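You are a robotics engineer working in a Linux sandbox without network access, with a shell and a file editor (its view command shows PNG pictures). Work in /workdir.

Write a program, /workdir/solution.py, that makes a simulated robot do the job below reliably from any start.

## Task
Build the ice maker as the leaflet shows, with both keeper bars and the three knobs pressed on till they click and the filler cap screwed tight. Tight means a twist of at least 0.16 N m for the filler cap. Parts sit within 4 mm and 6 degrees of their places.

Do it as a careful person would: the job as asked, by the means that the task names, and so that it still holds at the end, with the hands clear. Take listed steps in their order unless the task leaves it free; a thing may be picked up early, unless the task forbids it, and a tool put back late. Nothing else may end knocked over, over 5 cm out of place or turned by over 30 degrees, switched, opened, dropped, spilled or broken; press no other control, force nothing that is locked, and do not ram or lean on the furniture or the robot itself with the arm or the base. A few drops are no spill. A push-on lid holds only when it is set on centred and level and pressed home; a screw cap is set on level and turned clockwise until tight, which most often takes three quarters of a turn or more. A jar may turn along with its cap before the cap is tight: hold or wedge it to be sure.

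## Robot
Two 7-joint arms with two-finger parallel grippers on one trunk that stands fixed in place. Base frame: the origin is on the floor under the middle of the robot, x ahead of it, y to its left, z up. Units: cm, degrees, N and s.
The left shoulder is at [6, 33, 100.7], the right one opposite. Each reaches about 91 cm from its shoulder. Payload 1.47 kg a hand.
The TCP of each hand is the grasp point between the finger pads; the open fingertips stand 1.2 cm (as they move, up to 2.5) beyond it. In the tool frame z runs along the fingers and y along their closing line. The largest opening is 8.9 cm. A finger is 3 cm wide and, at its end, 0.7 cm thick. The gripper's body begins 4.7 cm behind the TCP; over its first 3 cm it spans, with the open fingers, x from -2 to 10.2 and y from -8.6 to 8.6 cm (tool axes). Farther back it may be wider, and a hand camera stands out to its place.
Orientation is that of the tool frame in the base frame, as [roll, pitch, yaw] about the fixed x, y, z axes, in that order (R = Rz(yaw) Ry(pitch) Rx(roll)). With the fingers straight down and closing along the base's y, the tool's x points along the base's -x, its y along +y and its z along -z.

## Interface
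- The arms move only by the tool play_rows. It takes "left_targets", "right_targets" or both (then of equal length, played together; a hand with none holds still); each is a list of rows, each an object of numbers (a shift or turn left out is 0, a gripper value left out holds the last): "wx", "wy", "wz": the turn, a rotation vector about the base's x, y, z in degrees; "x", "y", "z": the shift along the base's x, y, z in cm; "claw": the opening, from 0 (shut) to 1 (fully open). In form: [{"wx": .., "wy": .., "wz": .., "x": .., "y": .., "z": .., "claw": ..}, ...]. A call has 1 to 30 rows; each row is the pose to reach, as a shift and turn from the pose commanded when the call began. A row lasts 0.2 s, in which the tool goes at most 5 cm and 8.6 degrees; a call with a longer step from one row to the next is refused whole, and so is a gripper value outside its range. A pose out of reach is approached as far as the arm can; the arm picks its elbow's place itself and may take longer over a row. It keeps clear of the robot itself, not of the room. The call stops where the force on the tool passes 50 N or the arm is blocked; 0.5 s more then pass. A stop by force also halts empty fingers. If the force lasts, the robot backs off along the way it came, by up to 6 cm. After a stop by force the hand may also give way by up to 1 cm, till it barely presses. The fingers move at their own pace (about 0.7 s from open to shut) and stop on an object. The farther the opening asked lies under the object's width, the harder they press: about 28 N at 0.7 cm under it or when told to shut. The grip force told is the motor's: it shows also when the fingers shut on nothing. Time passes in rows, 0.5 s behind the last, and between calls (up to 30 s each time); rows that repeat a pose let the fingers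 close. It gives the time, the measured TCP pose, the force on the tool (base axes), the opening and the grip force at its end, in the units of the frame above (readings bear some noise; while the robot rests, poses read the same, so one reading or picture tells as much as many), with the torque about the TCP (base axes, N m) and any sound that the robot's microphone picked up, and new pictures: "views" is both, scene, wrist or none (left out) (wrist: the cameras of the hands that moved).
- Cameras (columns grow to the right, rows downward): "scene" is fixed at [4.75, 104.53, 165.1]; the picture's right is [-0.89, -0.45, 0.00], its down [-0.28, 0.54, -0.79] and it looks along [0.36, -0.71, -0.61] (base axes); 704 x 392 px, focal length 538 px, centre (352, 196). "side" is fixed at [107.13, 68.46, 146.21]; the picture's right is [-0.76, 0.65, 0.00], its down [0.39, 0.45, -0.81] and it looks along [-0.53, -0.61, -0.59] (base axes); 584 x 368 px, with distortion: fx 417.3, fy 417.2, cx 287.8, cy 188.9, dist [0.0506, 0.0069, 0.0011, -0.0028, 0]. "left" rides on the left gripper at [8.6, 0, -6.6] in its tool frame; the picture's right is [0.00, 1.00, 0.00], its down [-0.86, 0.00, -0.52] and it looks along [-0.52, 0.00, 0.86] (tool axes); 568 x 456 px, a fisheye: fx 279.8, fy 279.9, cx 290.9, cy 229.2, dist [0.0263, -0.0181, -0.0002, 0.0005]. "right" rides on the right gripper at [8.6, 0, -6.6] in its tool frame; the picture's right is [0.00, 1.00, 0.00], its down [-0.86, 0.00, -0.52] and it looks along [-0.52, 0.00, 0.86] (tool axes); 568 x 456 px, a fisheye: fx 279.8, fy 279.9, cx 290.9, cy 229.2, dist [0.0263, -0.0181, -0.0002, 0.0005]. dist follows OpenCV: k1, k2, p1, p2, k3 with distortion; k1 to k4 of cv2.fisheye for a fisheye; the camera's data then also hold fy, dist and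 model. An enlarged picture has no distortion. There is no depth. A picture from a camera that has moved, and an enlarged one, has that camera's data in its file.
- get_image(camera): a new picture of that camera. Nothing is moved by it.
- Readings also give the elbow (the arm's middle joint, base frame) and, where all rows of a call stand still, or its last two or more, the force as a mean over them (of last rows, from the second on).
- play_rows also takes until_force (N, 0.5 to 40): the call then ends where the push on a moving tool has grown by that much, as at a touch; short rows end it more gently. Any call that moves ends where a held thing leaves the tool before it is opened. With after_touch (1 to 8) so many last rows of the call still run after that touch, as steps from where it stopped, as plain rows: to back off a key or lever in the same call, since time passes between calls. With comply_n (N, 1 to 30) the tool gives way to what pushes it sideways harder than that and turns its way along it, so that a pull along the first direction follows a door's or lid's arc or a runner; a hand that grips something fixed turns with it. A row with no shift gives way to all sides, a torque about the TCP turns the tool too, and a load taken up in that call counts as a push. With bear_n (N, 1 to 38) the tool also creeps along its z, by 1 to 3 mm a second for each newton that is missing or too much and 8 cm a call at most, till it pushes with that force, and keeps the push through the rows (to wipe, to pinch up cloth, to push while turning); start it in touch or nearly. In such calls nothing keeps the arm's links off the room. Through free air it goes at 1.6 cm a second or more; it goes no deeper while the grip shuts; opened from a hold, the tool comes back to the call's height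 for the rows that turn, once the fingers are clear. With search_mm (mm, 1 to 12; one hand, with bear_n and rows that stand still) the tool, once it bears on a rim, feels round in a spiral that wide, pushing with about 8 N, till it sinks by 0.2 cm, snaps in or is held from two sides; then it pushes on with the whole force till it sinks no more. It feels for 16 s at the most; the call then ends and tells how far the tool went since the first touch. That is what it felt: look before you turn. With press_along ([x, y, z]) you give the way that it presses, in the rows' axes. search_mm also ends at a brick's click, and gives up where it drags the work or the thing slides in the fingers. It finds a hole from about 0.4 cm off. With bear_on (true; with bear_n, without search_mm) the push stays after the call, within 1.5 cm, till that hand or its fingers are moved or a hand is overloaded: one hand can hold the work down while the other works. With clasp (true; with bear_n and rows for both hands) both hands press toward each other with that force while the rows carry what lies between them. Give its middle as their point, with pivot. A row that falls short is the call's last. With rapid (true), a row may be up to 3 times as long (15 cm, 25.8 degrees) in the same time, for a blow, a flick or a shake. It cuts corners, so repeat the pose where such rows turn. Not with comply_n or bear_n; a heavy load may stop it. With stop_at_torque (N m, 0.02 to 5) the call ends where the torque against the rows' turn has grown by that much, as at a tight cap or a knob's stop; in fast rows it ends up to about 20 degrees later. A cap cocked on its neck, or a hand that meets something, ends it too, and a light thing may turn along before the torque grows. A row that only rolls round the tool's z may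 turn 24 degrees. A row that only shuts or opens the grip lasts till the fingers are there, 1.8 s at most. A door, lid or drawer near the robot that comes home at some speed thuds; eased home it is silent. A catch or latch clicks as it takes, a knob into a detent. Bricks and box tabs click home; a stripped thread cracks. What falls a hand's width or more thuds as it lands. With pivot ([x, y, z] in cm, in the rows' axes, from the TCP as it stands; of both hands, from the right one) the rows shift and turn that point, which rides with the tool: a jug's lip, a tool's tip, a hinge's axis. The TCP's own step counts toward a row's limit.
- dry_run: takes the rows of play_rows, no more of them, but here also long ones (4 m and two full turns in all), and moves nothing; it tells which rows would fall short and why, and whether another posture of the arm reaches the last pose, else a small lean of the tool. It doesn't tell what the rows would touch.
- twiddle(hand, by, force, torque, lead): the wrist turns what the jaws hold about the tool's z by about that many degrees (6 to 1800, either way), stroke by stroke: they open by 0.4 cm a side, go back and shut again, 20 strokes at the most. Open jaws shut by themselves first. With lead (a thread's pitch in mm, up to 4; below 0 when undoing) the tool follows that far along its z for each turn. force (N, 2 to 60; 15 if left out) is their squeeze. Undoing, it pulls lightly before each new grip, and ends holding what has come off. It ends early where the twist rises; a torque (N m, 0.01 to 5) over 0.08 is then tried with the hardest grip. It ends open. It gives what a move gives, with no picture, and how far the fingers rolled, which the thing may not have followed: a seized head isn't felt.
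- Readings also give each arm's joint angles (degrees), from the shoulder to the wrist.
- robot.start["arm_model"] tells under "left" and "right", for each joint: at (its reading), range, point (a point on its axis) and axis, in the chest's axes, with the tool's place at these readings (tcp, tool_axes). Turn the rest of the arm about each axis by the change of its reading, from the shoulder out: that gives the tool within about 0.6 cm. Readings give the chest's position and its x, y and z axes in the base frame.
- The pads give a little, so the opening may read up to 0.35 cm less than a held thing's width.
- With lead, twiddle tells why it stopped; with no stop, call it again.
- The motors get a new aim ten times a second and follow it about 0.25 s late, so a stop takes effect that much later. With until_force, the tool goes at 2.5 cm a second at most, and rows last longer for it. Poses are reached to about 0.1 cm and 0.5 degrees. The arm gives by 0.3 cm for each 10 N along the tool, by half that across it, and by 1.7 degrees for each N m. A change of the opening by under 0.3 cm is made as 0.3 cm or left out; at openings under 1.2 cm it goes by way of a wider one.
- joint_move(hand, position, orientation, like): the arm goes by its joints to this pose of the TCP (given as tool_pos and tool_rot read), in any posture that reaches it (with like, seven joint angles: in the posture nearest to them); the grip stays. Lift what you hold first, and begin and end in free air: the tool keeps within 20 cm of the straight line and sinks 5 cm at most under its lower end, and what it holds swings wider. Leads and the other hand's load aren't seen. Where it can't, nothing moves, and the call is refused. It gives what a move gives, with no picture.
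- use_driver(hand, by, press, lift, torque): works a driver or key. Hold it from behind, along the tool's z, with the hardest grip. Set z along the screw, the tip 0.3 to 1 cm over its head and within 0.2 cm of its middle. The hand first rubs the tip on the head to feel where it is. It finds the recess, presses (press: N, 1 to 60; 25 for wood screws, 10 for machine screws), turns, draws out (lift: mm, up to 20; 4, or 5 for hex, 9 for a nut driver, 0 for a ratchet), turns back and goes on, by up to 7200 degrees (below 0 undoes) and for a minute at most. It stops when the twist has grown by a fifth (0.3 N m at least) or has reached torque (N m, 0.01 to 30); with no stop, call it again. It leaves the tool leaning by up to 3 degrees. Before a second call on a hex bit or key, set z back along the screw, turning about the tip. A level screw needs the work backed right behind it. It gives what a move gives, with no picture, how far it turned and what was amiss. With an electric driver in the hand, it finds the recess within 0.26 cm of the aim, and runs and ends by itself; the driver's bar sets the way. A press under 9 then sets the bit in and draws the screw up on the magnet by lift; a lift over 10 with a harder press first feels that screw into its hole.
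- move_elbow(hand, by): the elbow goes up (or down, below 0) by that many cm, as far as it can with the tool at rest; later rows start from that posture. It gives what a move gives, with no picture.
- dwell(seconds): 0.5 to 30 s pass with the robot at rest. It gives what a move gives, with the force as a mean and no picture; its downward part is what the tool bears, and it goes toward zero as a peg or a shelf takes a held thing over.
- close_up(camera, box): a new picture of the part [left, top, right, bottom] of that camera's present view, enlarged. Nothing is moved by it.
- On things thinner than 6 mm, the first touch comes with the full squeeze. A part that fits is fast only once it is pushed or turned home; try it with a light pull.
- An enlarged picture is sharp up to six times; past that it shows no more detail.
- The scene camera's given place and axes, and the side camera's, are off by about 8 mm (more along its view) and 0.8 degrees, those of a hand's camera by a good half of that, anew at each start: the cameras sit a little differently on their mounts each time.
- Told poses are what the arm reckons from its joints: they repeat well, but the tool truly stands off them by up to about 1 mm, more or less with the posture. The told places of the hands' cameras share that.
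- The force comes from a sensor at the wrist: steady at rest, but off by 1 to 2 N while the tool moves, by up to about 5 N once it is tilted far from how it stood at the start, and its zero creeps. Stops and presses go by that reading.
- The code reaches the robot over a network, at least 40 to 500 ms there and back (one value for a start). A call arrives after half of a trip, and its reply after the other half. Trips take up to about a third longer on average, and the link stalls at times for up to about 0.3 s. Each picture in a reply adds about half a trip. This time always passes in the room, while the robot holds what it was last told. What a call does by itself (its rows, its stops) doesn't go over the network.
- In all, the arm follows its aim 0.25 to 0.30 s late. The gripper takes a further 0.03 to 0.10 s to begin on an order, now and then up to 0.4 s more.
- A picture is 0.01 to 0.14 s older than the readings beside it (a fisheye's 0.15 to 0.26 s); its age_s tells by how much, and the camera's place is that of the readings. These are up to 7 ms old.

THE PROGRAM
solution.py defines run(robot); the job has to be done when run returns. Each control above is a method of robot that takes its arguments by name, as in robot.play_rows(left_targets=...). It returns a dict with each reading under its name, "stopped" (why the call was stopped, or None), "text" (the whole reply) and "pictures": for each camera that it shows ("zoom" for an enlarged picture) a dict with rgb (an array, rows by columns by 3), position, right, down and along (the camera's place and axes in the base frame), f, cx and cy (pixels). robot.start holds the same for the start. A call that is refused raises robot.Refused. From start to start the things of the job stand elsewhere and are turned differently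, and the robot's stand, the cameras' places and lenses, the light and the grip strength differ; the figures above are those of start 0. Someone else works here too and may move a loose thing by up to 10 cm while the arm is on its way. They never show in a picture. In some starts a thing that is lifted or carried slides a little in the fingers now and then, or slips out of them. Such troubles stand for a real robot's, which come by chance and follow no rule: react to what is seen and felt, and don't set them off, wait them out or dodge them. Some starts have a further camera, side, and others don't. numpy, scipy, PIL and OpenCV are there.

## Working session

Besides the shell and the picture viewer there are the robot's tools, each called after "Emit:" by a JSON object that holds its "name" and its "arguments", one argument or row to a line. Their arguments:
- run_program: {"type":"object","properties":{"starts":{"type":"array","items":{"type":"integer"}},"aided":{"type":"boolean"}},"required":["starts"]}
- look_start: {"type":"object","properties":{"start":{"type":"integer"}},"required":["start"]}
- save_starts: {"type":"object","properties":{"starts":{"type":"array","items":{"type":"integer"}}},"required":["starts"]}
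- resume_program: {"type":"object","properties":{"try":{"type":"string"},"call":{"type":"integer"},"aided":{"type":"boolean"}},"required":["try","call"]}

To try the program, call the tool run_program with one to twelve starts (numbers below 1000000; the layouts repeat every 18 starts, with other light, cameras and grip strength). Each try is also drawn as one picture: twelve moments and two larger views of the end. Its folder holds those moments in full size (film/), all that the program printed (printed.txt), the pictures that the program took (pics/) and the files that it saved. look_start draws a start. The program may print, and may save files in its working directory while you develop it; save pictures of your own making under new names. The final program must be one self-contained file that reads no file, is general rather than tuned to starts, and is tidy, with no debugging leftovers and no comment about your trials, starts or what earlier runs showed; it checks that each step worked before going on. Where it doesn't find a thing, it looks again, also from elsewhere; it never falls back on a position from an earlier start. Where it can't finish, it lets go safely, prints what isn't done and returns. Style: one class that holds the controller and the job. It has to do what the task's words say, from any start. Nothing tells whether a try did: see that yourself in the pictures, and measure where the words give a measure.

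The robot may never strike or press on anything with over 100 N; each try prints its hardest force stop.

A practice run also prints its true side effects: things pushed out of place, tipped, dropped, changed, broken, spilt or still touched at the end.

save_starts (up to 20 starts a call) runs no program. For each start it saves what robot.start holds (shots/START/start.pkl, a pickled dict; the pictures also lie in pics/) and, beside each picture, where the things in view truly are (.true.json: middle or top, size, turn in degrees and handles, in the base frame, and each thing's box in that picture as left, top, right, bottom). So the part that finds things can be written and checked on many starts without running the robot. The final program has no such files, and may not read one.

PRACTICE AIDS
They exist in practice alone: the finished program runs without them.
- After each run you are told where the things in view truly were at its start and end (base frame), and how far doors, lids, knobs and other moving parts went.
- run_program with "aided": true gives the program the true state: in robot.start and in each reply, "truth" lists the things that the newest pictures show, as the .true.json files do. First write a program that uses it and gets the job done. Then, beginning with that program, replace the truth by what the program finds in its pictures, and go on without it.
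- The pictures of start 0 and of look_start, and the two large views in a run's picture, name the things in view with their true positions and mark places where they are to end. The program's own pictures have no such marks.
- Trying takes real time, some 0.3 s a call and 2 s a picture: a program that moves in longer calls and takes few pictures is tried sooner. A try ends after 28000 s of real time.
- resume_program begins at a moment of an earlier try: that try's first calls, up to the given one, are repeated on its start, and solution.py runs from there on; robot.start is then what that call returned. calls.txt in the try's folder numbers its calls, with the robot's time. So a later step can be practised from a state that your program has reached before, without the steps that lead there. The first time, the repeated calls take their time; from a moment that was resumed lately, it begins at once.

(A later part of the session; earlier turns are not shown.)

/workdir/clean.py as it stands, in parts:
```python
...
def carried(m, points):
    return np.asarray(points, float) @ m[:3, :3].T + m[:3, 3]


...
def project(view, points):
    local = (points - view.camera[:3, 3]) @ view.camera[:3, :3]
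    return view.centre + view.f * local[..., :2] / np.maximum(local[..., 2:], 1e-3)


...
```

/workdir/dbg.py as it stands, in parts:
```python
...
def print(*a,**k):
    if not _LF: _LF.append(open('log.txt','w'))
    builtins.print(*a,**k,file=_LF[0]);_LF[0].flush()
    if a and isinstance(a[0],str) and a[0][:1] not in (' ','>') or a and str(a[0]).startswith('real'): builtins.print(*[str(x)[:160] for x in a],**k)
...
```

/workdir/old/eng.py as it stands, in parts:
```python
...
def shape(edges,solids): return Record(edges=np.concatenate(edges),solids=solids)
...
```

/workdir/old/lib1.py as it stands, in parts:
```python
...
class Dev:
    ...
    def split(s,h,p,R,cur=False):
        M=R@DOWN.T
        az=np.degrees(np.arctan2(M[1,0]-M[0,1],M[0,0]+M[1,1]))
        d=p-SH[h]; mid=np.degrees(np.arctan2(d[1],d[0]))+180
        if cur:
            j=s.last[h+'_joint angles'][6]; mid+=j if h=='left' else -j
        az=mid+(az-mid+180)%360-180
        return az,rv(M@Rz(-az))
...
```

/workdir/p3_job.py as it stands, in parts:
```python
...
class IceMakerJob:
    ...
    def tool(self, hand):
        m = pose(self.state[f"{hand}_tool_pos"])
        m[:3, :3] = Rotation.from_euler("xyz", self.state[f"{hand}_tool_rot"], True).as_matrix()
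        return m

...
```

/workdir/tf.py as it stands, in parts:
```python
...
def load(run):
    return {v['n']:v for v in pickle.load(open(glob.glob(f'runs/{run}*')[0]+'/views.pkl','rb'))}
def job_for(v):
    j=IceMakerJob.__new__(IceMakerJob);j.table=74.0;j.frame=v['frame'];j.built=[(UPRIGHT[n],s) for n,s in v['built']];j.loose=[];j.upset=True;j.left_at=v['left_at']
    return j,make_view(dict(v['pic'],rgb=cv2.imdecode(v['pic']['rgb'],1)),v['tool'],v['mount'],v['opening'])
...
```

```bash
cd /workdir && cat p2_vision.py
```

```text
# ---------------------------------------------------------------------------- vision

BINS = 8  # edge directions told apart; one more map holds a colour


def make_view(picture, tool, mount, opening):
    image = cv2.GaussianBlur(picture["rgb"].astype(np.float32), (0, 0), 0.7)
    grain = np.median(contrast(image[:, 1:] - image[:, :-1], image[:, 1:]))
    return Record(image=image, f=picture["f"], centre=vec(picture["cx"], picture["cy"]),
                  tool=tool, camera=tool @ mount, opening=opening,
                  faint=max(0.006, 1.2 * grain))


def project(view, points):
    local = (points - view.camera[:3, 3]) @ view.camera[:3, :3]
    return view.centre + view.f * local[..., :2] / np.maximum(local[..., 2:], 1e-3)


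def sample(image, pixels):
    pixels = pixels.astype(np.float32)
    return cv2.remap(image, pixels[..., 0], pixels[..., 1], cv2.INTER_LINEAR,
                     borderMode=cv2.BORDER_REPLICATE)


def contrast(change, colour):
    return norm(change, axis=-1) / (norm(colour, axis=-1) + 60)


def blueness(image):
    return (image[..., 2] - image[..., 0]) / (image[..., 2] + image[..., 0] + 10)


def has_colour(image, colour):
    """How well each pixel shows the colour, from 0 to 1."""
    red, green, blue = np.moveaxis(image, -1, 0)
    if colour == "blue":
        level = (blueness(image) - 0.1) / 0.1
    elif colour == "green":
        level = ((green - np.maximum(red, blue)) / (green + 10) - 0.08) / 0.1
    else:
        level = (0.24 - abs(blueness(image))) / 0.08
    return np.clip(level, 0, 1)


def feature_maps(image, colour):
    """Edge strength by direction of the edge's normal, and the colour, each from 0 to 1."""
    gx, gy = cv2.Sobel(image, -1, 1, 0) / 8, cv2.Sobel(image, -1, 0, 1) / 8
    u = cv2.GaussianBlur((gx * gx - gy * gy).sum(2), (0, 0), 0.7)
    v = cv2.GaussianBlur((2 * gx * gy).sum(2), (0, 0), 0.7)
    size = np.hypot(u, v) + 1e-6
    strength = size / (norm(image, axis=2) + 60) ** 2
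    strength = strength / (strength + 0.02 ** 2)
    maps = [strength * np.clip((u * np.cos(a) + v * np.sin(a)) / size, 0, 1) ** 2
            for a in np.arange(BINS) * 2 * np.pi / BINS]
    return np.array(maps + [has_colour(image, colour)], np.float32)


def direction_bin(tangent):
    normal = np.arctan2(tangent[..., 0], -tangent[..., 1])
    return np.round(normal * BINS / np.pi).astype(int) % BINS


def widened(maps, radius):
    """The maps made tolerant of a shift by this many pixels."""
    radius = max(1, round(radius))
    disc = cv2.getStructuringElement(cv2.MORPH_ELLIPSE, (2 * radius + 1,) * 2)
    edges = [cv2.GaussianBlur(cv2.dilate(m, disc), (0, 0), 0.7 * radius) for m in maps[:BINS]]
    return np.array(edges + [cv2.GaussianBlur(maps[BINS], (0, 0), 0.7 * radius)])


def hidden(points, eye, solids, grow):
    """Which points have one of the solids, grown by that much, between them and the eye."""
    out = np.zeros(len(points), bool)
    for solid in solids:
        room = solid[:, 3] + grow - points @ solid[:, :3].T
        rate = (eye - points) @ solid[:, :3].T
        t = room / np.where(abs(rate) < 1e-9, 1e-9, rate)
        enter = np.where(rate < 0, t, 0).max(1)
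        out |= enter < np.where(rate >= 0, t, 1).min(1).clip(None, 1)
    return out


def in_sight(view, points, blockers):
    """Which points are in the picture and not behind the hand or a (solids, pose, grow)."""
    eye = view.camera[:3, 3]
    pixels = project(view, points)
    seen = ((pixels > 4) & (pixels < vec(*view.image.shape[1::-1]) - 5)).all(1)
    for solids, m, grow in [(hand_solids(view.opening), view.tool, 0.12), *blockers]:
        back = inv(m)
        seen[seen] = ~hidden(carried(back, points[seen]), carried(back, eye), solids, grow)
    return seen


def outline(edges, m, eye):
    """Places and tangents of a model's edge points as they show from the eye."""
    places, tangents, bulge = carried(m, edges[:, :3]), edges[:, 3:6] @ m[:3, :3].T, edges[:, 6:]
    toward = eye - places
    toward -= tangents * (toward * tangents).sum(1, keepdims=True)
    distance = norm(toward, axis=1, keepdims=True) + 1e-9
    toward /= distance
    sine = np.clip(bulge / distance, -0.9, 0.9)
    offset = np.cross(tangents, toward) * np.sqrt(1 - sine ** 2) + toward * sine
    return places + bulge * offset, tangents


def visible_edges(view, shape, m, others):
    eye = view.camera[:3, 3]
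    places, tangents = outline(shape.edges, m, eye)
    blockers = [(shape.solids, m, -0.04)] + [(o.solids, at, 0.05) for o, at in others]
    across = abs((unit(places - eye) * tangents).sum(1)) < 0.93
    return np.flatnonzero(across & in_sight(view, places, blockers))


def visible_marks(view, shape, m, others):
    marks = carried(m, shape.marks)
    return marks[in_sight(view, marks, [(o.solids, at, 0.05) for o, at in others])]


def nearest_edges(view, places, tangents, reach):
    """For each model point its normal in the picture, the offset of the edge along that normal
    (pixels, within reach) and that edge's strength."""
    pixels = project(view, places)
    along = unit(project(view, places + 0.01 * tangents) - pixels)
    normals = along[:, ::-1] * (-1, 1)
    offsets = np.arange(-reach - 1, reach + 1.01, 0.5)
    rays = pixels[:, None] + offsets[None, :, None] * normals[:, None]
    profile = sum(sample(view.image, rays + k * along[:, None]) for k in (-1.5, 0, 1.5)) / 3
    slope = contrast(profile[:, 2:] - profile[:, :-2], profile[:, 1:-1])
    before, here, after = slope[:, :-2], slope[:, 1:-1], slope[:, 2:]
    strength = np.clip(here / view.faint - 1, 0, None)
    strength = strength / (strength + 4) * ((here > before) & (here >= after))
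    offsets = offsets[2:-2]
    best = np.arange(len(places)), (strength * np.exp(-1.4 * (offsets / reach) ** 2)).argmax(1)
    a, b, c = before[best], here[best], after[best]
    fine = 0.25 * np.clip((a - c) / np.minimum(a - 2 * b + c, -1e-9), -1, 1)
    return normals, offsets[best[1]] + fine, strength[best]


def pixel_size(view, m):
    """Centimetres to a pixel at a pose's place."""
    return max(6, (m[:3, 3] - view.camera[:3, 3]) @ view.camera[:3, 2]) / view.f


def displaced(guess, axes, offset):
    """The guess (or a stack) shifted along and turned about these axes by six numbers."""
    return axes @ pose(offset[..., :3], offset[..., 3:]) @ inv(axes) @ guess


def rough_offsets(view, shape, guess, spread, axes, others):
    """A few likely offsets from the guess, by a random search that narrows in rounds."""
    index = visible_edges(view, shape, guess, others)
    if len(index) < 12:
        return []
    random = np.random.default_rng(0)
    places, tangents = outline(shape.edges[random.permutation(index)[:140]], guess,
                               view.camera[:3, 3])
    layer = direction_bin(project(view, places + 0.01 * tangents) - project(view, places))
    marks = visible_marks(view, shape, guess, others)
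    weights = np.r_[np.full(len(places), 1 / len(places)),
                    np.full(len(marks), 0.3 / max(1, len(marks)))]
    layer = np.r_[layer, np.full(len(marks), BINS)]
    points = carried(inv(guess), np.r_[places, marks])
    half = cv2.resize(view.image, None, fx=0.5, fy=0.5, interpolation=cv2.INTER_AREA)
    maps = feature_maps(half, shape.colour)
    lever = np.sqrt((norm(places - axes[:3, 3], axis=1) ** 2).mean())
    per_cm = np.repeat([1, np.degrees(1 / lever)], 3)

    def scores(offsets, tolerant):
        poses = displaced(guess, axes, offsets)
        moved = points @ poses[:, :3, :3].transpose(0, 2, 1) + poses[:, None, :3, 3]
        pixels = np.clip(project(view, moved) / 2 + 0.25, 0, vec(*half.shape[1::-1]) - 1)
        columns, rows = np.moveaxis(pixels.astype(int), -1, 0)
        prior = 0.01 * ((offsets / spread) ** 2).sum(1)
        return tolerant[layer, rows, columns] @ weights - prior

    offsets = random.normal(size=(3000, 6)) * spread
    offsets[0] = 0
    for tolerance in (0.2, 0.12, 0.06):
        tolerant = widened(maps, tolerance / pixel_size(view, guess) / 2)
        for _ in range(2):
            best = offsets[np.argsort(-scores(offsets, tolerant))[:40]]
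            step = np.minimum(0.5 * spread, tolerance * per_cm)
            children = np.repeat(best, 20, axis=0) + random.normal(size=(800, 6)) * step
            offsets = np.r_[best, children]
    kept = []
    for offset in best:
        if all(norm((offset - other) / per_cm) > 0.25 for other in kept):
            kept.append(offset)
    return kept[:3]


def polish(view, shape, guess, spread, axes, others, offset):
    """Least-squares fit of the model's edges to the picture's, and how well they then agree."""
    eye = view.camera[:3, 3]
    size = pixel_size(view, guess)
    slack = max(1.1, 0.04 / size)
    for step, reach in enumerate(np.array([5, 4, 3, 2.5, 2, 2, 2]) * slack):
        m = displaced(guess, axes, offset)
        if step % 3 == 0:
            index = visible_edges(view, shape, m, others)
            if len(index) < 12:
                return None
        places, tangents = outline(shape.edges[index], m, eye)
        normals, miss, strength = nearest_edges(view, places, tangents, round(reach))
        pixels = project(view, places)
        pull = np.stack([((project(view, places + 1e-4 * e) - pixels) * normals).sum(1) / 1e-4
                         for e in np.eye(3)], 1)
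        twist = np.radians(np.cross(places - carried(axes, offset[:3]), pull))
        jacobian = np.c_[pull @ axes[:3, :3], twist @ axes[:3, :3]]
        weight = strength / (1 + (miss / (0.3 * reach)) ** 2)
        weight *= min(1, 40 / (weight.sum() + 1e-9)) / (0.5 * slack) ** 2
        certainty = jacobian.T @ (jacobian * weight[:, None])
        offset = offset + np.linalg.solve(certainty + np.diag(spread ** -2),
                                          jacobian.T @ (weight * miss) - offset / spread ** 2)
    m = displaced(guess, axes, offset)
    agrees = (abs(miss) < slack) & (strength > 0.08)
    key = agrees[shape.key[index]].mean() if shape.key[index].sum() > 5 else None
    marks = visible_marks(view, shape, m, others)
    tint = has_colour(sample(view.image, project(view, marks)[None]), shape.colour).mean() \
        if len(marks) else 1.0
    bonus = 0.5 * (strength * agrees).mean() - 0.22 if shape.is_busy else 0.1 * (key or 0)
    if shape.halo:
        middle = carried(m, shape.marks.mean(0))
        halo = project(view, ring(middle, shape.halo, unit(eye - middle), 12)[:, :3])
        tint -= has_colour(sample(view.image, halo[None]), shape.colour).mean()
    match = agrees.sum() / (len(index) + 10) - 0.005 * ((offset / spread) ** 2).sum()
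    return Record(pose=m, offset=offset, agreement=agrees.mean(), count=len(index), tint=tint,
                  key=key, certainty=certainty, match=match, score=match + 0.3 * tint + bonus)


def best_of(fits):
    return max(filter(None, fits), key=lambda found: found.score, default=None)


def favoured(*fits):
    """The first of the fits, unless the edges of a later one match clearly better."""
    best = None
    for found in filter(None, fits):
        if best is None or found.match > best.match + 0.05:
            best = found
    return best


def fit(view, shape, guess, spread, others=(), axes=None):
    """The best fit of a model near a guess, or None if too little of it is in sight.

    `spread` tells how far off the guess may be: three shifts along and three turns about `axes`
    (the base's axes at the guess's place unless given). `others` are (model, pose) in the way.
    """
    axes = pose(guess[:3, 3]) if axes is None else axes
    spread = vec(*spread)

    def best_from(offsets):
        return best_of(polish(view, shape, guess, spread, axes, others, o) for o in offsets)

    best = best_from(rough_offsets(view, shape, guess, spread, axes, others))
    if best is None or not 0.4 < best.agreement < 0.9:
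        return best
    nudges = np.diag(np.minimum(spread, 0.12))[np.argsort(-spread[:3], kind="stable")[:2]]
    return best_of([best, best_from(best.offset + np.r_[nudges, -nudges])])


def table_grid(centre, radius, height, cell):
    """Points of a level square grid: rows run along y and columns along x."""
    steps = np.arange(-radius, radius, cell)
    x, y = np.meshgrid(centre[0] + steps, centre[1] + steps)
    return np.dstack([x, y, np.full_like(x, height)])


def scan(view, shape, rest, centre, radius, yaws, count):
    """The likeliest poses of a part that lies as `rest` does, at any place and of these yaws.

    The picture is laid out flat at each height at which the model has level edges, and the
    model's points are summed there for all places at once.
    """
    cell, margin = 0.25, 56
    places, tangents = outline(shape.edges, rest, rest[:3, 3] + Z * 60)
    back = inv(rest)
    usable = ~hidden(carried(back, places), carried(back, rest[:3, 3] + Z * 60), shape.solids,
                     -0.04) & (abs(tangents[:, 2]) < 0.7)
    index = np.random.default_rng(0).permutation(np.flatnonzero(usable))[:110]
    marks = carried(rest, shape.marks)
    points = np.r_[places[index], marks] - rest[:3, 3] * (1, 1, 0)
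    weights = np.r_[np.full(len(index), 1 / len(index)), np.full(len(marks), 0.4 / len(marks))]
    if shape.halo:
        points = np.r_[points, ring(points[len(index):].mean(0), shape.halo, Z, 12)[:, :3]]
        weights = np.r_[weights, np.full(12, -0.05)]
    heights = np.round(points[:, 2])
    maps = {}
    for height in np.unique(heights):
        grid = table_grid(centre, radius, points[heights == height, 2].mean(), cell / 2)
        pixels = project(view, grid)
        inside = ((pixels > 0) & (pixels < view.image.shape[1::-1])).all(2)
        layers = widened(feature_maps(sample(view.image, pixels), shape.colour), 1) * inside
        maps[height] = np.pad(layers[:, ::2, ::2], ((0, 0), (margin,) * 2, (margin,) * 2))
    grid = grid[::2, ::2]
    n = len(grid)
    best, best_yaw = np.zeros((n, n), np.float32), np.zeros((n, n))
    for yaw in yaws:
        spin = pose(turn=Z * yaw)
        cells = np.round(carried(spin, points)[:, :2] / cell).astype(int) + margin
        layers = np.r_[direction_bin(carried(spin, tangents[index])),
                       np.full(len(points) - len(index), BINS)]
        total = np.zeros((n, n), np.float32)
        for (column, row), height, layer, weight in zip(cells, heights, layers, weights):
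            cv2.scaleAdd(maps[height][layer, row:row + n, column:column + n], weight, total, total)
        best_yaw[total > best] = yaw
        best = np.maximum(best, total)
    peaks = np.argwhere((best == cv2.dilate(best, np.ones((13, 13)))) & (best > 0.5))
    peaks = sorted(map(tuple, peaks), key=lambda peak: -best[peak])[:count]
    level = shifted(rest, rest[:3, 3] * (-1, -1, 0))
    return [pose(grid[peak] * (1, 1, 0), Z * best_yaw[peak]) @ level for peak in peaks]


def distinct(things, apart):
    """The records by falling score, without those that lie this near to a better one."""
    kept = []
    for thing in sorted(things, key=lambda t: -t.score):
        if all(norm((thing.pose - other.pose)[:2, 3]) > apart for other in kept):
            kept.append(thing)
    return kept
```

```bash
cd /workdir && grep -n -A22 "^def drawer_model" p1_geometry.py; grep -n -A26 "^def frame_model" p1_geometry.py; cat dr.py; sed -n 99,115p runs/031_start152/log.txt | cut -c1-260; echo; sed -n 108,125p runs/031_start154/log.txt | cut -c1-260
```

```text
192:def drawer_model():
193-    """Origin under the middle of the bin; the handle is at -y."""
194-    handle = [rod((s * 2.39, -7.89, 1.6), (s * 2.39, -7.89, 2.7), 0.1) for s in (-1, 1)]
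195-    for z in (1.4, 2.95):
196-        handle.append(rod((-2.1, -7.89, z), (2.1, -7.89, z), 0.1))
197-        handle += [rod((s * 2.39, -7.6, z), (s * 2.39, -6.75, z), 0.1) for s in (-1, 1)]
198-    solids = [box(-2.49, 2.49, -7.89, -6.6, 1.4, 2.95), box(-2.39, 2.39, -7.99, -6.6, 1.4, 2.95),
199-              box(-2.39, 2.39, -7.89, -6.6, 1.3, 3.05)]
200-    edges = [rim(9.98, 6.59, 4.35, 0.8), rim(9.7, 6.31, 4.3, 0.5), rim(9.72, 6.37, 0.23, 0.8)]
201-    return model(edges, solids, "blue", [line((-2, -7.4, 2.6), (2, -7.4, 2.6), pitch=0.5)], handle)
202-
203-
204-def tray_model():
205-    """Origin under the middle of the cups; the long shaft points to -y."""
206-    lip = rim(2.715, 5.22, 2.12, 0.7, (0.095, -0.095))
207-    edges = [lip[abs(lip[:, 0]) > 0.8], rim(2.35, 4.8, 0.05, 0.6, (0.1,)),
208-             rod((0, -7, 1.77), (0, -5.75, 1.77), 0.4), rod((0, 5.75, 1.77), (0, 6.8, 1.77), 0.4),
209-             ring((0, 6.92, 1.77), 0.37, Y, 10), rod((0, -2.2, 3.32), (0, 2.2, 3.32), 0.21)]
210-    for s in (-1, 1):
211-        edges += [rod((0, s * 2.3, 2.35), (0, s * 2.3, 3.15), 0.21),
212-                  rod((0, s * 2.8, 1.98), (0, s * 4.8, 1.98), 0.21),
213-                  ring((0, s * 5.42, 1.77), 0.68, Y, 12)]
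214-        edges += [rod((s * 0.45, y, 1.95), (s * 2.2, y, 1.95), 0.13) for y in (-2.6, 0, 2.6)]
164:def frame_model():
165-    """Origin under the middle; the drawer opening faces -y."""
166-    edges, marks = [], []
167-    solids = [box(-10.6, 10.6, -6.2, 7, 0, 0.5), box(-10.6, 10.6, 6.6, 7, 0, 7.9)]
168-    for s in (-1, 1):
169-        solids += [box(s * 10.2, s * 10.6, -7, 7, 0, 12),
170-                   box(-10.6, 10.6, s * 5.6, s * 7, 5.4, 7.9)]
171-        edges += [line((s * x, -6.8, z), (s * x, 6.8, z))
172-                  for x, z in ((10.6, 12), (10.2, 12), (10.6, 0))]
173-        edges += [line((-10.2, s * 5.6, 5.4), (10.2, s * 5.6, 5.4)),
174-                  line((-10.6, s * 7, 0), (10.6, s * 7, 0))]
175-        marks += [line((-9, s * 6.3, 7), (9, s * 6.3, 7), pitch=2)]
176-        for t in (-1, 1):
177-            edges += [line((s * 10.6, t * 7, 0.2), (s * 10.6, t * 7, 11.7)),
178-                      line((s * 10.2, t * 7, 9.5), (s * 10.2, t * 7, 11.7)),
179-                      rod((t * 3.3, s * 6.3, 9.3), (t * 3.3, s * 6.3, 9.85), 0.3, 0.15)]
180-            for a, b in ((0.68, 5.92), (7.28, 10.2)):
181-                solids.append(box(t * a, t * b, s * 5.6, s * 7, 7.9, 9.2))
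182-                edges += [line((t * (a + 0.1), s * y, 9.2), (t * (b - 0.1), s * y, 9.2))
183-                          for y in (5.6, 7)]
184-            for x in (-6.6, 0, 6.6):
185-                edges.append(line((x + t * 0.68, s * 5.7, 9.2), (x + t * 0.68, s * 6.9, 9.2)))
186-                edges += [line((x + t * 0.43, s * y, 8.1), (x + t * 0.43, s * y, 8.9))
187-                          for y in (5.6, 7)]
188-    edges.append(line((-10.2, -7, 5.4), (10.2, -7, 5.4)))
189-    return model(edges, solids, "plain", marks)
190-
import glob,re,sys
for d in sorted(glob.glob('runs/0[23][0789]_*')):
    try: L=open(d+'/log.txt').read().split('\n')
    except: continue
    for i,l in enumerate(L):
        if l.startswith('> aim [0.0, 0.0, 0.5'):
            seg=L[i:i+30]
            k=[j for j,s in enumerate(seg) if 'push_drawer_home' in s]
            if not k: continue
            held=[s for s in seg if 'HELD' in s][0]
            fit=[s for s in seg[:k[0]] if 'fit#' in s][-1]
            calls=[s for s in seg[:k[0]] if s.startswith('   c')]
            j=[j for j,s in enumerate(calls) if "{'until_force': 5}" in s]
            if not j: continue
            a,b=calls[j[0]-1],calls[j[0]]
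            g=lambda s:(re.search(r'F(\[.*?\])',s)[1],re.search(r'T(\[.*?\])',s)[1])
            asm=[s for s in seg[k[0]:] if 'asm' in s]
            print(d[5:],held.split('HELD')[1],re.search(r'a0\.\d+',fit)[0],'z',re.search(r'l \[.*?, .*?, (.*?)\] \[(.*?),',b).groups(),'T',g(a)[1],g(b),'frame',asm and re.search(r'moved (\[.*?\]) \[.*?, .*?, (.*?)\]',asm[0]).groups())
   c67 play_ l [50.93, 44.18, 83.28] [-179.9, 0.0, 5.3] F[-0.3, 0.3, 0.2] T[-0.02, -0.05, 0.01] w4.00 q[41, 18, -56, 128, 21, 43, -24] e[28, 127] t143  
   c68 play_ l [50.79, 44.08, 78.4] [-179.9, -0.1, 5.3] F[-0.1, 0.2, 0.4] T[-0.01, -0.02, 0.0] w4.00 q[34, 24, -48, 129, 30, 38, -30] e[27, 125] t146 {'until_force': 5} 
   c69 play_ l [50.78, 44.09, 78.41] [-179.9, 0.0, 5.3] F[0.3, -0.1, 0.0] T[0.11, 0.02, 0.01] w1.68 q[34, 24, -48, 129, 30, 38, -30] e[27, 125] t147  
   c70 play_ l [37.12, 9.26, 91.6] [179.9, -0.1, 89.5] F[-0.3, -0.2, -1.0] T[0.04, 0.02, -0.01] w1.68 q[53, -11, -15, 137, -4, 53, 130] e[34, 130] t154  
> aim [0.0, 0.0, 0.5, 0]
   c71 play_ l [37.06, 9.2, 79.06] [-179.9, -0.1, 89.0] F[-0.2, 0.1, -0.9] T[-0.01, 0.05, 0.0] w1.68 q[52, 4, -14, 145, 2, 30, 124] e[27, 129] t160 {'until_force': 6} 
    fit#14 drawer at [44.13, 9.09, 75.3] [-0.1, 0.6, -91.0] moved [-0.04, -0.07, -0.13] [0.2, 0.5, 0.2] a0.78 n341 t1.00 k0.42 s1.07
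    fit#14 drawer at [44.21, 9.11, 75.16] [0.4, -0.1, -91.1] moved [0.05, -0.04, -0.27] [0.0, -0.2, 0.1] a0.82 n373 t1.00 k0.95 s1.18
    fit#14 drawer at [44.21, 9.11, 75.16] [0.4, -0.1, -91.1] moved [0.05, -0.04, -0.27] [0.0, -0.2, 0.1] a0.81 n373 t1.00 k0.95 s1.18
  HELD [0.03, 7.16, 3.62] [0.1, -179.9, 0.3]
   c73 play_ l [38.12, 9.33, 78.34] [-179.7, 0.3, 89.4] F[-0.2, 0.0, -0.9] T[0.02, 0.03, 0.0] w1.68 q[51, 7, -14, 143, 4, 29, 122] e[26, 129] t162  
   c74 play_ l [37.97, 9.27, 78.41] [-179.7, 0.3, 89.4] F[-0.2, 0.1, -0.9] T[0.01, 0.03, -0.01] w1.68 q[51, 7, -14, 143, 4, 29, 122] e[27, 129] t163  
   c75 play_ l [38.04, 9.2, 78.51] [-180.0, 0.1, 88.9] F[-0.4, 0.0, -1.0] T[0.03, 0.0, 0.0] w1.68 q[51, 7, -14, 143, 3, 29, 122] e[27, 129] t164  
   c76 play_ l [42.9, 9.26, 78.43] [-180.0, -0.3, 89.4] F[-0.9, -0.2, 0.2] T[-0.01, -0.09, -0.04] w1.68 q[53, 13, -20, 135, 8, 32, 116] e[24, 128] t167 {'until_force': 5} 
   c77 play_ l [42.97, 9.26, 78.05] [-179.8, -0.1, 89.5] F[-1.0, 0.2, 2.5] T[0.39, -0.15, 0.1] w1.68 q[53, 14, -19, 134, 9, 32, 115] e[24, 127] t169 {'until_force': 3} ["stopped in row 4 (left hand): the force on the tool changed by as much as was asked; the c
   c78 play_ l [42.97, 9.27, 78.05] [-179.8, -0.1, 89.5] F[-0.1, -0.3, 0.3] T[0.06, -0.03, -0.01] w4.05 q[53, 14, -19, 134, 9, 32, 115] e[24, 127] t170  
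   c79 play_ l [42.98, 9.2, 83.06] [-179.8, -0.1, 89.5] F[0.0, -0.2, 0.2] T[0.05, -0.02, -0.02] w4.05 q[54, 7, -21, 133, 4, 39, 119] e[27, 129] t171  

   c77 play_ l [60.5, 40.99, 83.34] [180.0, -0.2, 82.5] F[-0.1, -0.2, 0.1] T[0.03, -0.01, 0.0] w3.96 q[-43, 30, 39, 106, -24, 51, 90] e[43, 123] t142  
   c78 play_ l [60.36, 41.1, 78.31] [179.8, 0.2, 82.5] F[-0.1, -0.1, 0.2] T[0.0, -0.01, 0.01] w3.96 q[-41, 35, 35, 108, -28, 45, 92] e[44, 122] t145 {'until_force': 5} 
   c79 play_ l [60.36, 41.11, 78.31] [179.8, 0.2, 82.5] F[0.0, -0.1, 0.2] T[0.06, 0.02, -0.02] w1.68 q[-41, 35, 35, 108, -28, 45, 92] e[44, 122] t146  
   c80 play_ l [39.84, 10.18, 91.46] [-180.0, 0.3, -70.5] F[-0.3, 0.2, -1.2] T[-0.03, 0.05, 0.0] w1.68 q[-68, 28, 107, 132, -31, 60, -12] e[42, 127] t153  
   c81 play_ l [41.7, 8.91, 91.58] [179.7, 0.3, -89.9] F[-0.1, -0.2, -1.2] T[0.02, 0.06, 0.0] w1.68 q[-58, 29, 99, 127, -33, 62, -30] e[42, 126] t155  
> aim [0.0, 0.0, 0.5, 0]
   c82 play_ l [41.57, 8.88, 78.88] [179.9, 0.0, -90.0] F[-0.2, 0.0, -1.3] T[0.01, 0.06, 0.01] w1.68 q[-36, 32, 69, 134, -46, 43, -22] e[39, 124] t161 {'until_force': 6} 
    fit#15 drawer at [48.58, 9.02, 75.16] [-0.7, 0.4, -90.2] moved [-0.07, 0.11, -0.11] [0.0, 0.8, -0.1] a0.73 n294 t0.83 k0.72 s0.98
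    fit#15 drawer at [48.68, 9.02, 75.03] [-0.4, -0.3, -90.4] moved [0.03, 0.12, -0.25] [-0.3, 0.1, -0.3] a0.78 n294 t0.86 k0.67 s1.07
    fit#15 drawer at [48.71, 9.01, 74.99] [-0.2, -0.5, -90.3] moved [0.05, 0.11, -0.28] [-0.3, -0.1, -0.3] a0.78 n298 t0.83 k0.61 s1.05
  HELD [-0.14, -7.12, 3.59] [-179.8, -0.6, 0.3]
   c84 play_ l [42.67, 8.69, 78.28] [179.9, 0.0, -89.5] F[0.0, 0.0, -1.2] T[0.0, 0.08, 0.01] w1.68 q[-33, 33, 66, 131, -47, 44, -22] e[38, 123] t162  
   c85 play_ l [42.59, 8.73, 78.37] [179.6, 0.5, -89.5] F[0.0, -0.1, -1.1] T[0.02, 0.08, 0.0] w1.68 q[-33, 33, 66, 131, -46, 45, -22] e[38, 123] t164  
   c86 play_ l [42.58, 8.75, 78.29] [-179.9, 0.2, -89.5] F[-0.1, -0.1, -1.1] T[0.02, 0.07, 0.0] w1.68 q[-33, 33, 66, 132, -47, 44, -22] e[38, 124] t164  
   c87 play_ l [47.47, 8.68, 78.3] [179.8, 0.2, -89.5] F[-0.3, -0.1, -1.3] T[0.01, 0.06, 0.0] w1.68 q[-28, 38, 61, 122, -47, 48, -26] e[38, 122] t167 {'until_force': 5} 
   c88 play_ l [47.51, 8.63, 78.05] [-179.8, 0.3, -89.5] F[0.2, -0.3, -0.1] T[-0.09, 0.01, 0.01] w1.68 q[-28, 38, 61, 122, -48, 47, -25] e[38, 121] t169 {'until_force': 3} ["stopped in row 4 (left hand): the force on the tool changed by as much as was asked; t
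   c89 play_ l [47.52, 8.63, 78.06] [-179.8, 0.3, -89.5] F[0.0, -0.3, 0.1] T[0.06, 0.01, -0.01] w4.04 q[-28, 38, 61, 122, -48, 47, -25] e[38, 121] t170  
   c90 play_ l [47.5, 8.6, 83.05] [-179.8, 0.3, -89.5] F[-0.1, -0.2, -0.2] T[0.04, -0.01, -0.01] w4.04 q[-33, 33, 68, 122, -40, 52, -30] e[38, 124] t171  
```

```bash
cd /workdir && cat tf.py | head -40; python - <<'E'
import cv2,numpy as np
ims=[cv2.imread(f'runs/031_start{s}/f{n:03d}.jpg') for s,n in((152,14),(152,15),(154,15),(154,16))]
ims=[cv2.resize(i,(760,int(i.shape[0]*760/i.shape[1]))) for i in ims]
h=max(i.shape[0] for i in ims);ims=[np.pad(i,((0,h-i.shape[0]),(0,0),(0,0))) for i in ims]
cv2.imwrite('/tmp/a.png',np.vstack([np.hstack(ims[:2]),np.hstack(ims[2:])]))
E
```

```text
import sys,pickle,glob,time,cv2,numpy as np
from clean import *
def load(run):
    return {v['n']:v for v in pickle.load(open(glob.glob(f'runs/{run}*')[0]+'/views.pkl','rb'))}
def job_for(v):
    j=IceMakerJob.__new__(IceMakerJob);j.table=74.0;j.frame=v['frame'];j.built=[(UPRIGHT[n],s) for n,s in v['built']];j.loose=[];j.upset=True;j.left_at=v['left_at']
    return j,make_view(dict(v['pic'],rgb=cv2.imdecode(v['pic']['rgb'],1)),v['tool'],v['mount'],v['opening'])
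if __name__=='__main__':
    V=load(sys.argv[1])
    for n in map(int,sys.argv[2:]):
        j,view=job_for(V[n]);t=[t for t in V[n]['truth'] if t['name'].endswith('frame')][0];print(n,t['centre'],t['yaw'])
        last=j.frame;asm=j.assembly();full=joined([FRAME.shape]+[placed(p.shape,s) for p,s in j.built if p is not DRAWER])
        for name,m in (('asm',asm),('full',full)):
            t0=time.time();c=scan(view,m,pose(Z*74),last[:2,3],25,yaw_of(last)+np.arange(-87,90,3),6)
            for g in c+[pose((*t['centre'][:2],74),Z*t['yaw'])]:
                f=fit(view,asm,g,(.5,.5,.04,.1,.1,2));print('  ',name,np.round(g[:2,3],1),round(yaw_of(g)),f and (np.round(f.pose[:2,3],1),round(f.agreement,2),f.count))
```

View /tmp/a.png

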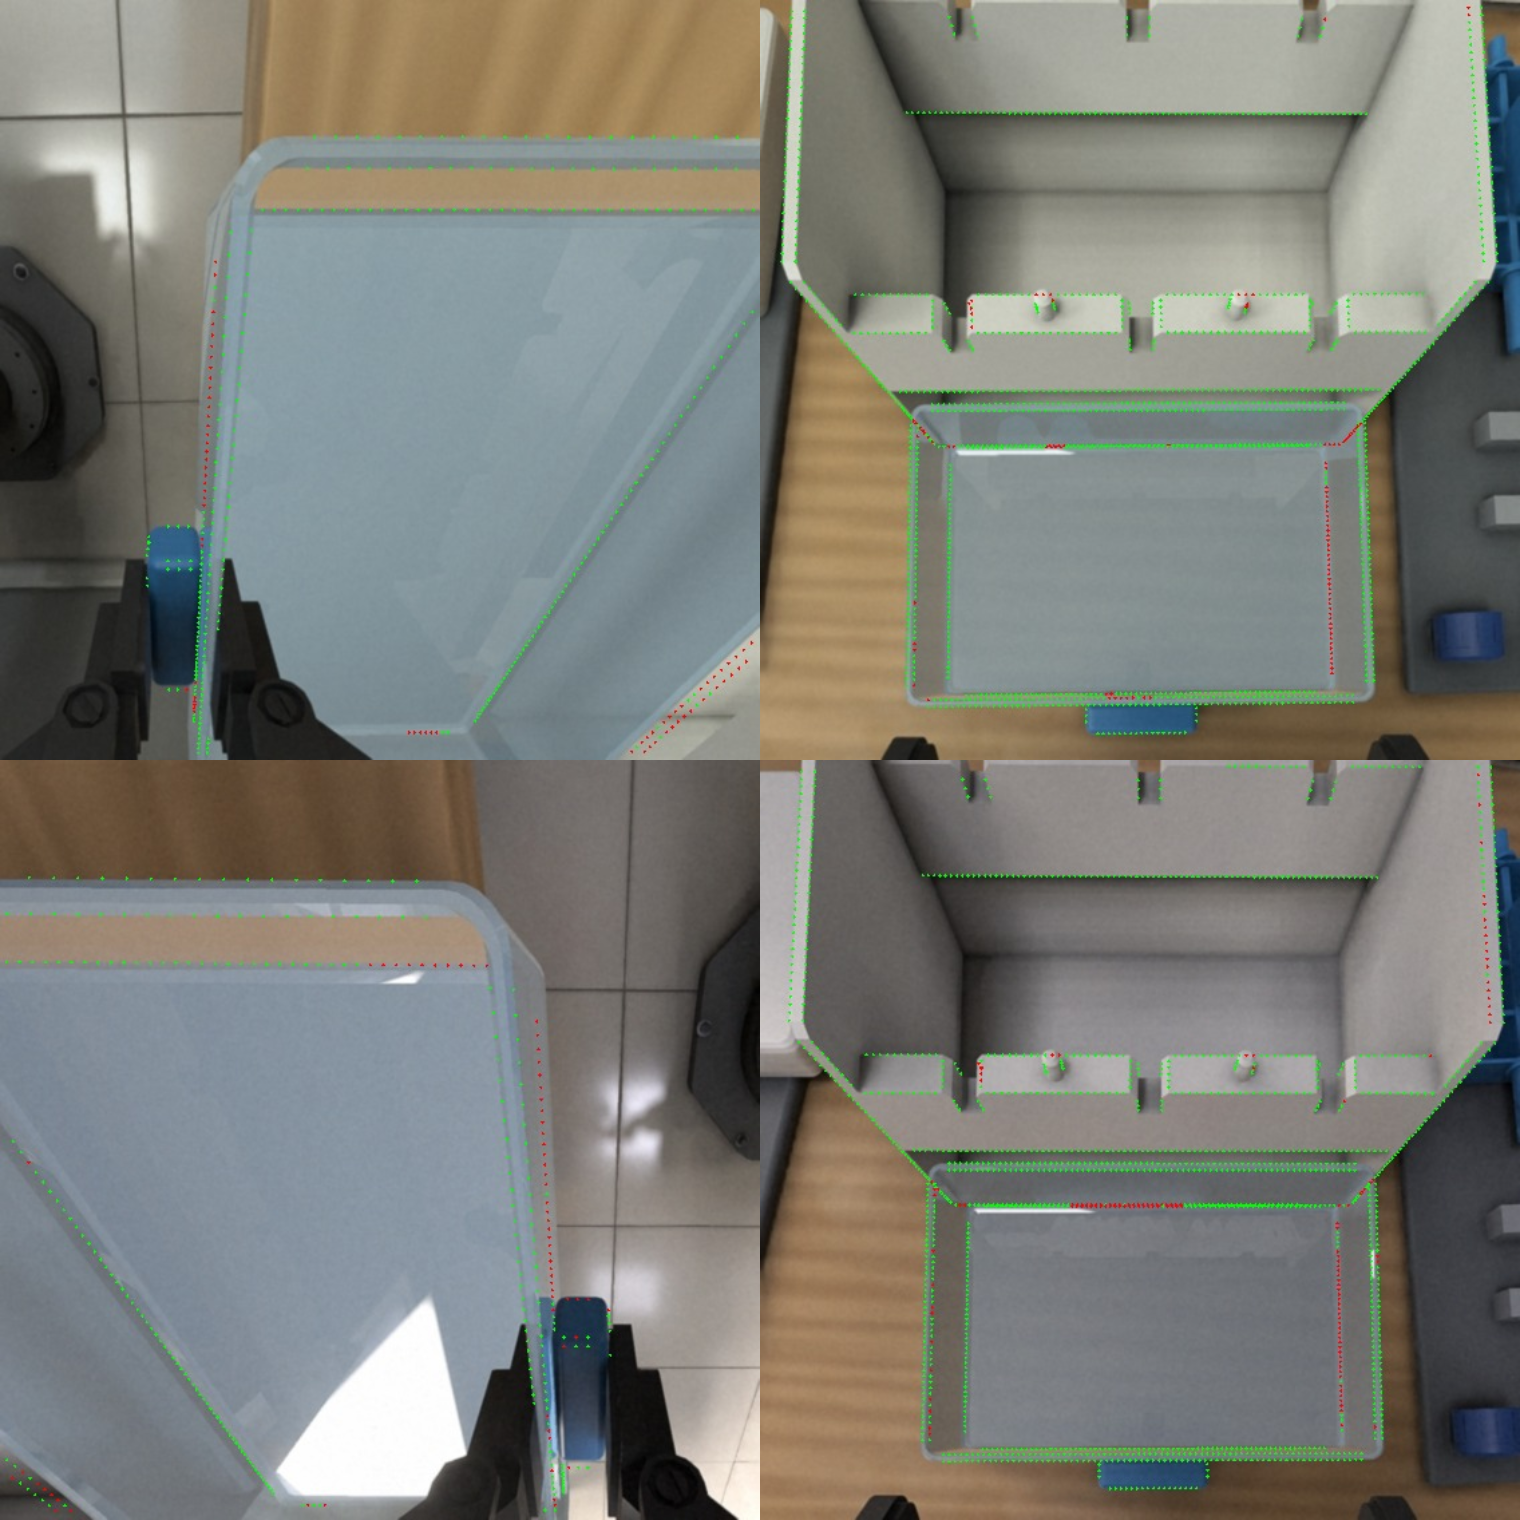

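```bash
cd /workdir && cat > dr2.py <<'E'
import glob,re,sys,numpy as np
for d in sorted(glob.glob('runs/029_*')+glob.glob('runs/03[01]_*')):
    try: L=open(d+'/log.txt').read().split('\n')
    except: continue
    tab=[float(re.search(r'frame \[.*?, .*?, (.*?)\]',l)[1]) for l in L if 'CAL left' in l][0]
    for i,l in enumerate(L):
        if l.startswith('> aim [0.0, 0.0, 0.5'):
            seg=L[i:i+30]
            k=[j for j,s in enumerate(seg) if 'push_drawer_home' in s]
            if not k: continue
            held=[s for s in seg[:k[0]] if 'HELD' in s]
            if not held: continue
            hz=eval(re.search(r'HELD (\[.*?\])',held[-1])[1])[2]
            fits=[s for s in seg[:k[0]] if 'fit#' in s][-3:]
            F=[(eval(re.search(r'moved (\[.*?\])',f)[1])[2],eval(re.search(r'moved \[.*?\] (\[.*?\])',f)[1]),re.search(r' a(\S+)',f[f.index('moved'):])[1],re.search(r' k(\S+)',f)[1]) for f in fits]
            calls=[s for s in seg[:k[0]] if s.startswith('   c')]
            a=[s for s in calls if "{'until_force': 5}" in s];b=[s for s in calls if "{'until_force': 3}" in s]
            if not a or not b: continue
            z=lambda s:float(re.search(r'l \[.*?, .*?, (.*?)\]',s)[1])-tab
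            T=lambda s:re.search(r'T(\[.*?\])',s)[1]
            asm=[s for s in seg[k[0]:] if 'asm' in s]
            mv=asm and re.search(r'moved \[(.*?),',asm[0])[1]
            print(d[10:],'held %.2f'%hz,'n %+.2f a%s k%s | w %+.2f p%+.1f r%+.1f a%s k%s'%(F[0][0],F[0][2],F[0][3],F[1][0],F[1][1][1],F[1][1][0],F[1][2],F[1][3]),'| in %.2f down %.2f'%(z(a[0])-hz,z(b[0])-hz),'S' if 'stopped' in b[0] else '-',T(b[0]),'fr',mv)
E
python dr2.py
```

```text
tart126 held 3.49 n +0.08 a0.73 k0.61 | w +0.03 p+0.5 r-0.7 a0.73 k0.61 | in 0.74 down 0.58 S [-0.14, -0.12, -0.03] fr 0.0
tart127 held 3.51 n +0.12 a0.73 k0.72 | w +0.06 p+0.7 r-0.6 a0.76 k0.44 | in 0.86 down 0.66 S [-0.1, -0.01, -0.01] fr 0.04
tart128 held 4.04 n +0.00 a0.66 k0.33 | w -0.39 p-0.3 r-0.1 a0.78 k0.33 | in 0.82 down 0.71 S [-0.01, -0.02, 0.03] fr 0.22
tart129 held 3.35 n +0.15 a0.75 k0.61 | w +0.23 p-0.1 r-0.1 a0.82 k0.67 | in 0.75 down 0.69 S [0.02, -0.23, 0.02] fr 0.02
tart130 held 3.59 n +0.00 a0.78 k0.39 | w +0.02 p+0.5 r-0.2 a0.80 k0.56 | in 0.69 down 0.39 S [-0.05, -0.05, 0.0] fr 0.0Traceback (most recent call last):
  File "/workdir/dr2.py", line 5, in <module>
    tab=[float(re.search(r'frame \[.*?, .*?, (.*?)\]',l)[1]) for l in L if 'CAL left' in l][0]
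        ~~~~~~~~~~~~~~~~~~~~~~~~~~~~~~~~~~~~~~~~~~~~~~~~~~~~~~~~~~~~~~~~~~~~~~~~~~~~~~~~~~~^^^
IndexError: list index out of range
```

```bash
cd /workdir && sed -i "s/^    tab=\[\(.*\)\]\[0\]$/    tab=([\1]+[74])[0]/" dr2.py && python dr2.py
```

```text
tart126 held 3.49 n +0.08 a0.73 k0.61 | w +0.03 p+0.5 r-0.7 a0.73 k0.61 | in 0.74 down 0.58 S [-0.14, -0.12, -0.03] fr 0.0
tart127 held 3.51 n +0.12 a0.73 k0.72 | w +0.06 p+0.7 r-0.6 a0.76 k0.44 | in 0.86 down 0.66 S [-0.1, -0.01, -0.01] fr 0.04
tart128 held 4.04 n +0.00 a0.66 k0.33 | w -0.39 p-0.3 r-0.1 a0.78 k0.33 | in 0.82 down 0.71 S [-0.01, -0.02, 0.03] fr 0.22
tart129 held 3.35 n +0.15 a0.75 k0.61 | w +0.23 p-0.1 r-0.1 a0.82 k0.67 | in 0.75 down 0.69 S [0.02, -0.23, 0.02] fr 0.02
tart130 held 3.59 n +0.00 a0.78 k0.39 | w +0.02 p+0.5 r-0.2 a0.80 k0.56 | in 0.69 down 0.39 S [-0.05, -0.05, 0.0] fr 0.0
tart132 held 3.69 n -0.03 a0.73 k0.56 | w -0.01 p+0.4 r-0.2 a0.76 k0.44 | in 0.69 down 0.29 - [-0.07, -0.14, -0.05] fr 0.0
tart133 held 3.83 n -0.11 a0.82 k0.39 | w -0.19 p-0.5 r-0.2 a0.84 k0.72 | in 0.81 down 0.69 S [0.09, -0.02, 0.02] fr 0.17
tart134 held 3.52 n +0.03 a0.74 k0.44 | w -0.56 p+0.3 r+0.4 a0.55 k0.41 | in 1.00 down 0.99 S [0.02, 0.09, 0.0] fr 0.02
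tart134 held 3.30 n -0.10 a0.65 k0.4 | w +0.32 p-0.3 r-0.0 a0.83 k0.61 | in 0.82 down 0.82 S [-0.01, -0.11, 0.03] fr 0.23
tart135 held 3.69 n -0.03 a0.84 k0.5 | w -0.04 p-0.5 r-0.3 a0.85 k0.61 | in 0.75 down 0.66 S [0.05, -0.1, 0.0] fr 0.32
tart136 held 3.57 n +0.19 a0.62 k0.5 | w +0.08 p-0.1 r-0.8 a0.66 k0.44 | in 0.77 down 0.60 S [-0.03, 0.05, 0.0] fr -0.02
tart130 held 3.82 n -0.01 a0.73 k0.44 | w +0.01 p+0.4 r+1.2 a0.65 k0.56 | in 0.77 down 0.36 S [-0.01, -0.08, 0.0] fr 0.01
tart131 held 3.43 n +0.20 a0.87 k0.47 | w +0.23 p-0.2 r-0.1 a0.84 k0.58 | in 0.82 down 0.68 S [-0.06, -0.02, 0.01] fr -0.01
tart137 held 3.35 n -0.01 a0.67 k0.53 | w -0.09 p+0.9 r-0.1 a0.74 k0.37 | in 0.74 down 0.66 S [0.0, -0.06, 0.02] fr 0.65
tart138 held 3.42 n +0.09 a0.69 k0.61 | w +0.09 p-1.0 r+0.2 a0.69 k0.61 | in 0.83 down 0.75 S [0.0, -0.1, -0.01] fr 0.29
tart139 held 3.54 n +0.06 a0.70 k0.44 | w +0.15 p+0.4 r-0.4 a0.77 k0.44 | in 0.80 down 0.64 S [-0.05, 0.02, -0.01] fr 0.01
tart140 held 3.41 n +0.02 a0.79 k0.33 | w +0.17 p+0.2 r-1.5 a0.72 k0.83 | in 0.75 down 0.69 S [-0.12, -0.15, 0.0] fr -0.02
tart141 held 3.43 n +0.14 a0.69 k0.74 | w +0.19 p-0.1 r+0.5 a0.69 k0.63 | in 0.81 down 0.60 S [-0.06, 0.09, 0.01] fr 3.88
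tart141 held 3.37 n +0.00 a0.63 k0.58 | w +0.20 p-0.8 r+0.1 a0.74 k0.72 | in 0.89 down 0.87 S [-0.08, -0.05, -0.04] fr 2.79
tart142 held 3.67 n -0.02 a0.81 k0.78 | w -0.00 p+0.1 r-0.3 a0.73 k0.67 | in 0.74 down 0.41 S [0.0, 0.03, 0.01] fr -0.0
tart143 held 3.75 n -0.08 a0.75 k0.63 | w -0.09 p+0.9 r-0.2 a0.75 k0.58 | in 0.55 down 0.22 S [-0.02, 0.01, 0.01] fr -0.02
tart144 held 3.73 n +0.03 a0.74 k0.39 | w -0.06 p+1.3 r-0.1 a0.81 k0.33 | in 0.53 down 0.13 - [-0.23, -0.18, 0.02] fr 0.14
tart145 held 3.57 n +0.05 a0.80 k0.5 | w +0.15 p-0.2 r+0.0 a0.81 k0.67 | in 0.65 down 0.46 S [-0.04, -0.08, 0.01] fr 0.05
tart146 held 3.67 n -0.07 a0.80 k0.61 | w -0.06 p+0.4 r-0.2 a0.81 k0.67 | in 0.69 down 0.44 S [0.0, 0.0, 0.02] fr -0.01
tart147 held 3.63 n +0.06 a0.73 k0.33 | w +0.23 p+0.4 r+1.3 a0.69 k0.22 | in 0.79 down 0.46 S [-0.02, 0.07, -0.02] fr 0.04
tart148 held 3.64 n +0.01 a0.75 k0.5 | w +0.01 p+0.3 r-0.2 a0.75 k0.56 | in 0.74 down 0.43 S [-0.04, 0.04, 0.01] fr 0.01
tart149 held 3.66 n +0.06 a0.73 k0.5 | w +0.25 p-0.3 r-0.2 a0.73 k0.33 | in 0.77 down 0.41 S [-0.09, -0.05, 0.0] fr 0.0
tart150 held 3.59 n +0.14 a0.65 k0.61 | w +0.08 p+0.8 r-0.7 a0.72 k0.56 | in 0.77 down 0.44 S [-0.02, 0.1, -0.02] fr 0.0
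tart151 held 3.64 n -0.02 a0.83 k0.56 | w +0.15 p+0.2 r+1.5 a0.78 k0.72 | in 0.77 down 0.39 S [0.03, -0.03, 0.02] fr -0.01
tart152 held 3.62 n -0.13 a0.78 k0.42 | w -0.27 p-0.2 r+0.0 a0.82 k0.95 | in 0.85 down 0.47 S [0.39, -0.15, 0.1] fr 4.14
tart152 held 3.69 n +0.11 a0.73 k0.61 | w +0.18 p-0.6 r-0.2 a0.79 k0.72 | in 0.84 down 0.45 S [0.05, -0.07, 0.02] fr 0.03
tart153 held 3.63 n +0.15 a0.77 k0.56 | w +0.05 p+0.2 r-0.7 a0.81 k0.5 | in 0.78 down 0.45 S [0.07, 0.05, 0.0] fr 0.0
tart154 held 3.59 n -0.11 a0.73 k0.72 | w -0.25 p+0.1 r-0.3 a0.78 k0.67 | in 0.81 down 0.56 S [-0.09, 0.01, 0.01] fr 4.11
tart154 held 3.62 n +0.05 a0.53 k0.68 | w +0.26 p-0.5 r+0.0 a0.69 k0.58 | in 0.79 down 0.58 S [0.1, -0.06, 0.03] fr 0.04
tart155 held 3.60 n +0.01 a0.82 k0.5 | w +0.00 p+0.2 r+0.1 a0.80 k0.44 | in 0.81 down 0.40 S [0.01, -0.08, 0.04] fr 0.01
tart156 held 3.57 n +0.06 a0.79 k0.55 | w +0.06 p-0.3 r-0.1 a0.79 k0.5 | in 0.77 down 0.58 S [0.02, 0.09, 0.01] fr 0.03
tart157 held 3.54 n +0.00 a0.79 k0.61 | w +0.04 p+0.5 r+0.3 a0.65 k0.63 | in 0.74 down 0.41 S [-0.04, -0.07, -0.01] fr -0.02
tart158 held 3.63 n -0.03 a0.85 k0.67 | w -0.04 p-0.1 r-0.0 a0.84 k0.67 | in 0.76 down 0.40 S [-0.03, 0.09, 0.02] fr -0.01
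```

```bash
cd /workdir && grep -n "fit#[5-8] " runs/031_start152/log.txt | cut -c1-120 | head -5; python - <<'E'
from tf import *
V=load('031_start152')
ims=[]
for n in (5,7):
    v=V[n];j,view=job_for(v);F=V[14]['frame']
    im=cv2.imdecode(v['pic']['rgb'],1)[...,::-1].copy()
    view.camera=view.tool@V[14]['mount']
    c=project(view,carried(F,np.array([[-10.2,-7,1.0],[10.2,-7,1.0]])))
    for k in (0,1):
        x,y=c[k].astype(int);r=70
        x=np.clip(x,r,im.shape[1]-r);y=np.clip(y,r,im.shape[0]-r)
        crop=cv2.resize(im[y-r:y+r,x-r:x+r],None,fx=5,fy=5,interpolation=cv2.INTER_CUBIC)
        for p,col in (((-7,0),(0,255,0)),((-7,.5),(0,0,255)),((-6.2,.5),(255,0,0))):
            for q in project(view,carried(F,np.array([[t,*p] for t in np.arange(-10,10.1,1.0)]))):
                cv2.circle(crop,tuple((((q-(x-r,y-r))+.5)*5).astype(int).tolist()),2,col,-1)
        ims.append(crop)
cv2.imwrite('/tmp/a.png',np.vstack([np.hstack(ims[:2]),np.hstack(ims[2:])]))
E
```

```text
47:    fit#5 frame at [59.62, 8.95, 73.81] [0.0, 0.3, -90.4] moved [0.12, -0.05, -0.19] [0.2, 0.2, -0.4] a0.98 n663 t1.0
48:    fit#6 frame at [59.61, 8.99, 73.81] [-0.4, 0.4, -90.7] moved [0.11, -0.01, -0.19] [-0.0, 0.5, -0.7] a0.94 n841 t1
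49:    fit#7 frame at [59.58, 8.94, 73.84] [0.1, -0.4, -90.3] moved [0.08, -0.06, -0.16] [-0.2, -0.3, -0.3] a0.96 n757 t
50:    fit#8 frame at [59.61, 9.08, 73.78] [-0.3, -0.5, -90.7] moved [0.11, 0.08, -0.22] [-0.5, -0.1, -0.7] a0.93 n887 t
52:    fit#5 frame at [59.58, 8.99, 73.96] [-0.2, 0.0, -90.7] moved [-0.01, -0.03, -0.0] [-0.1, 0.2, -0.0] a0.98 n663 t1
```

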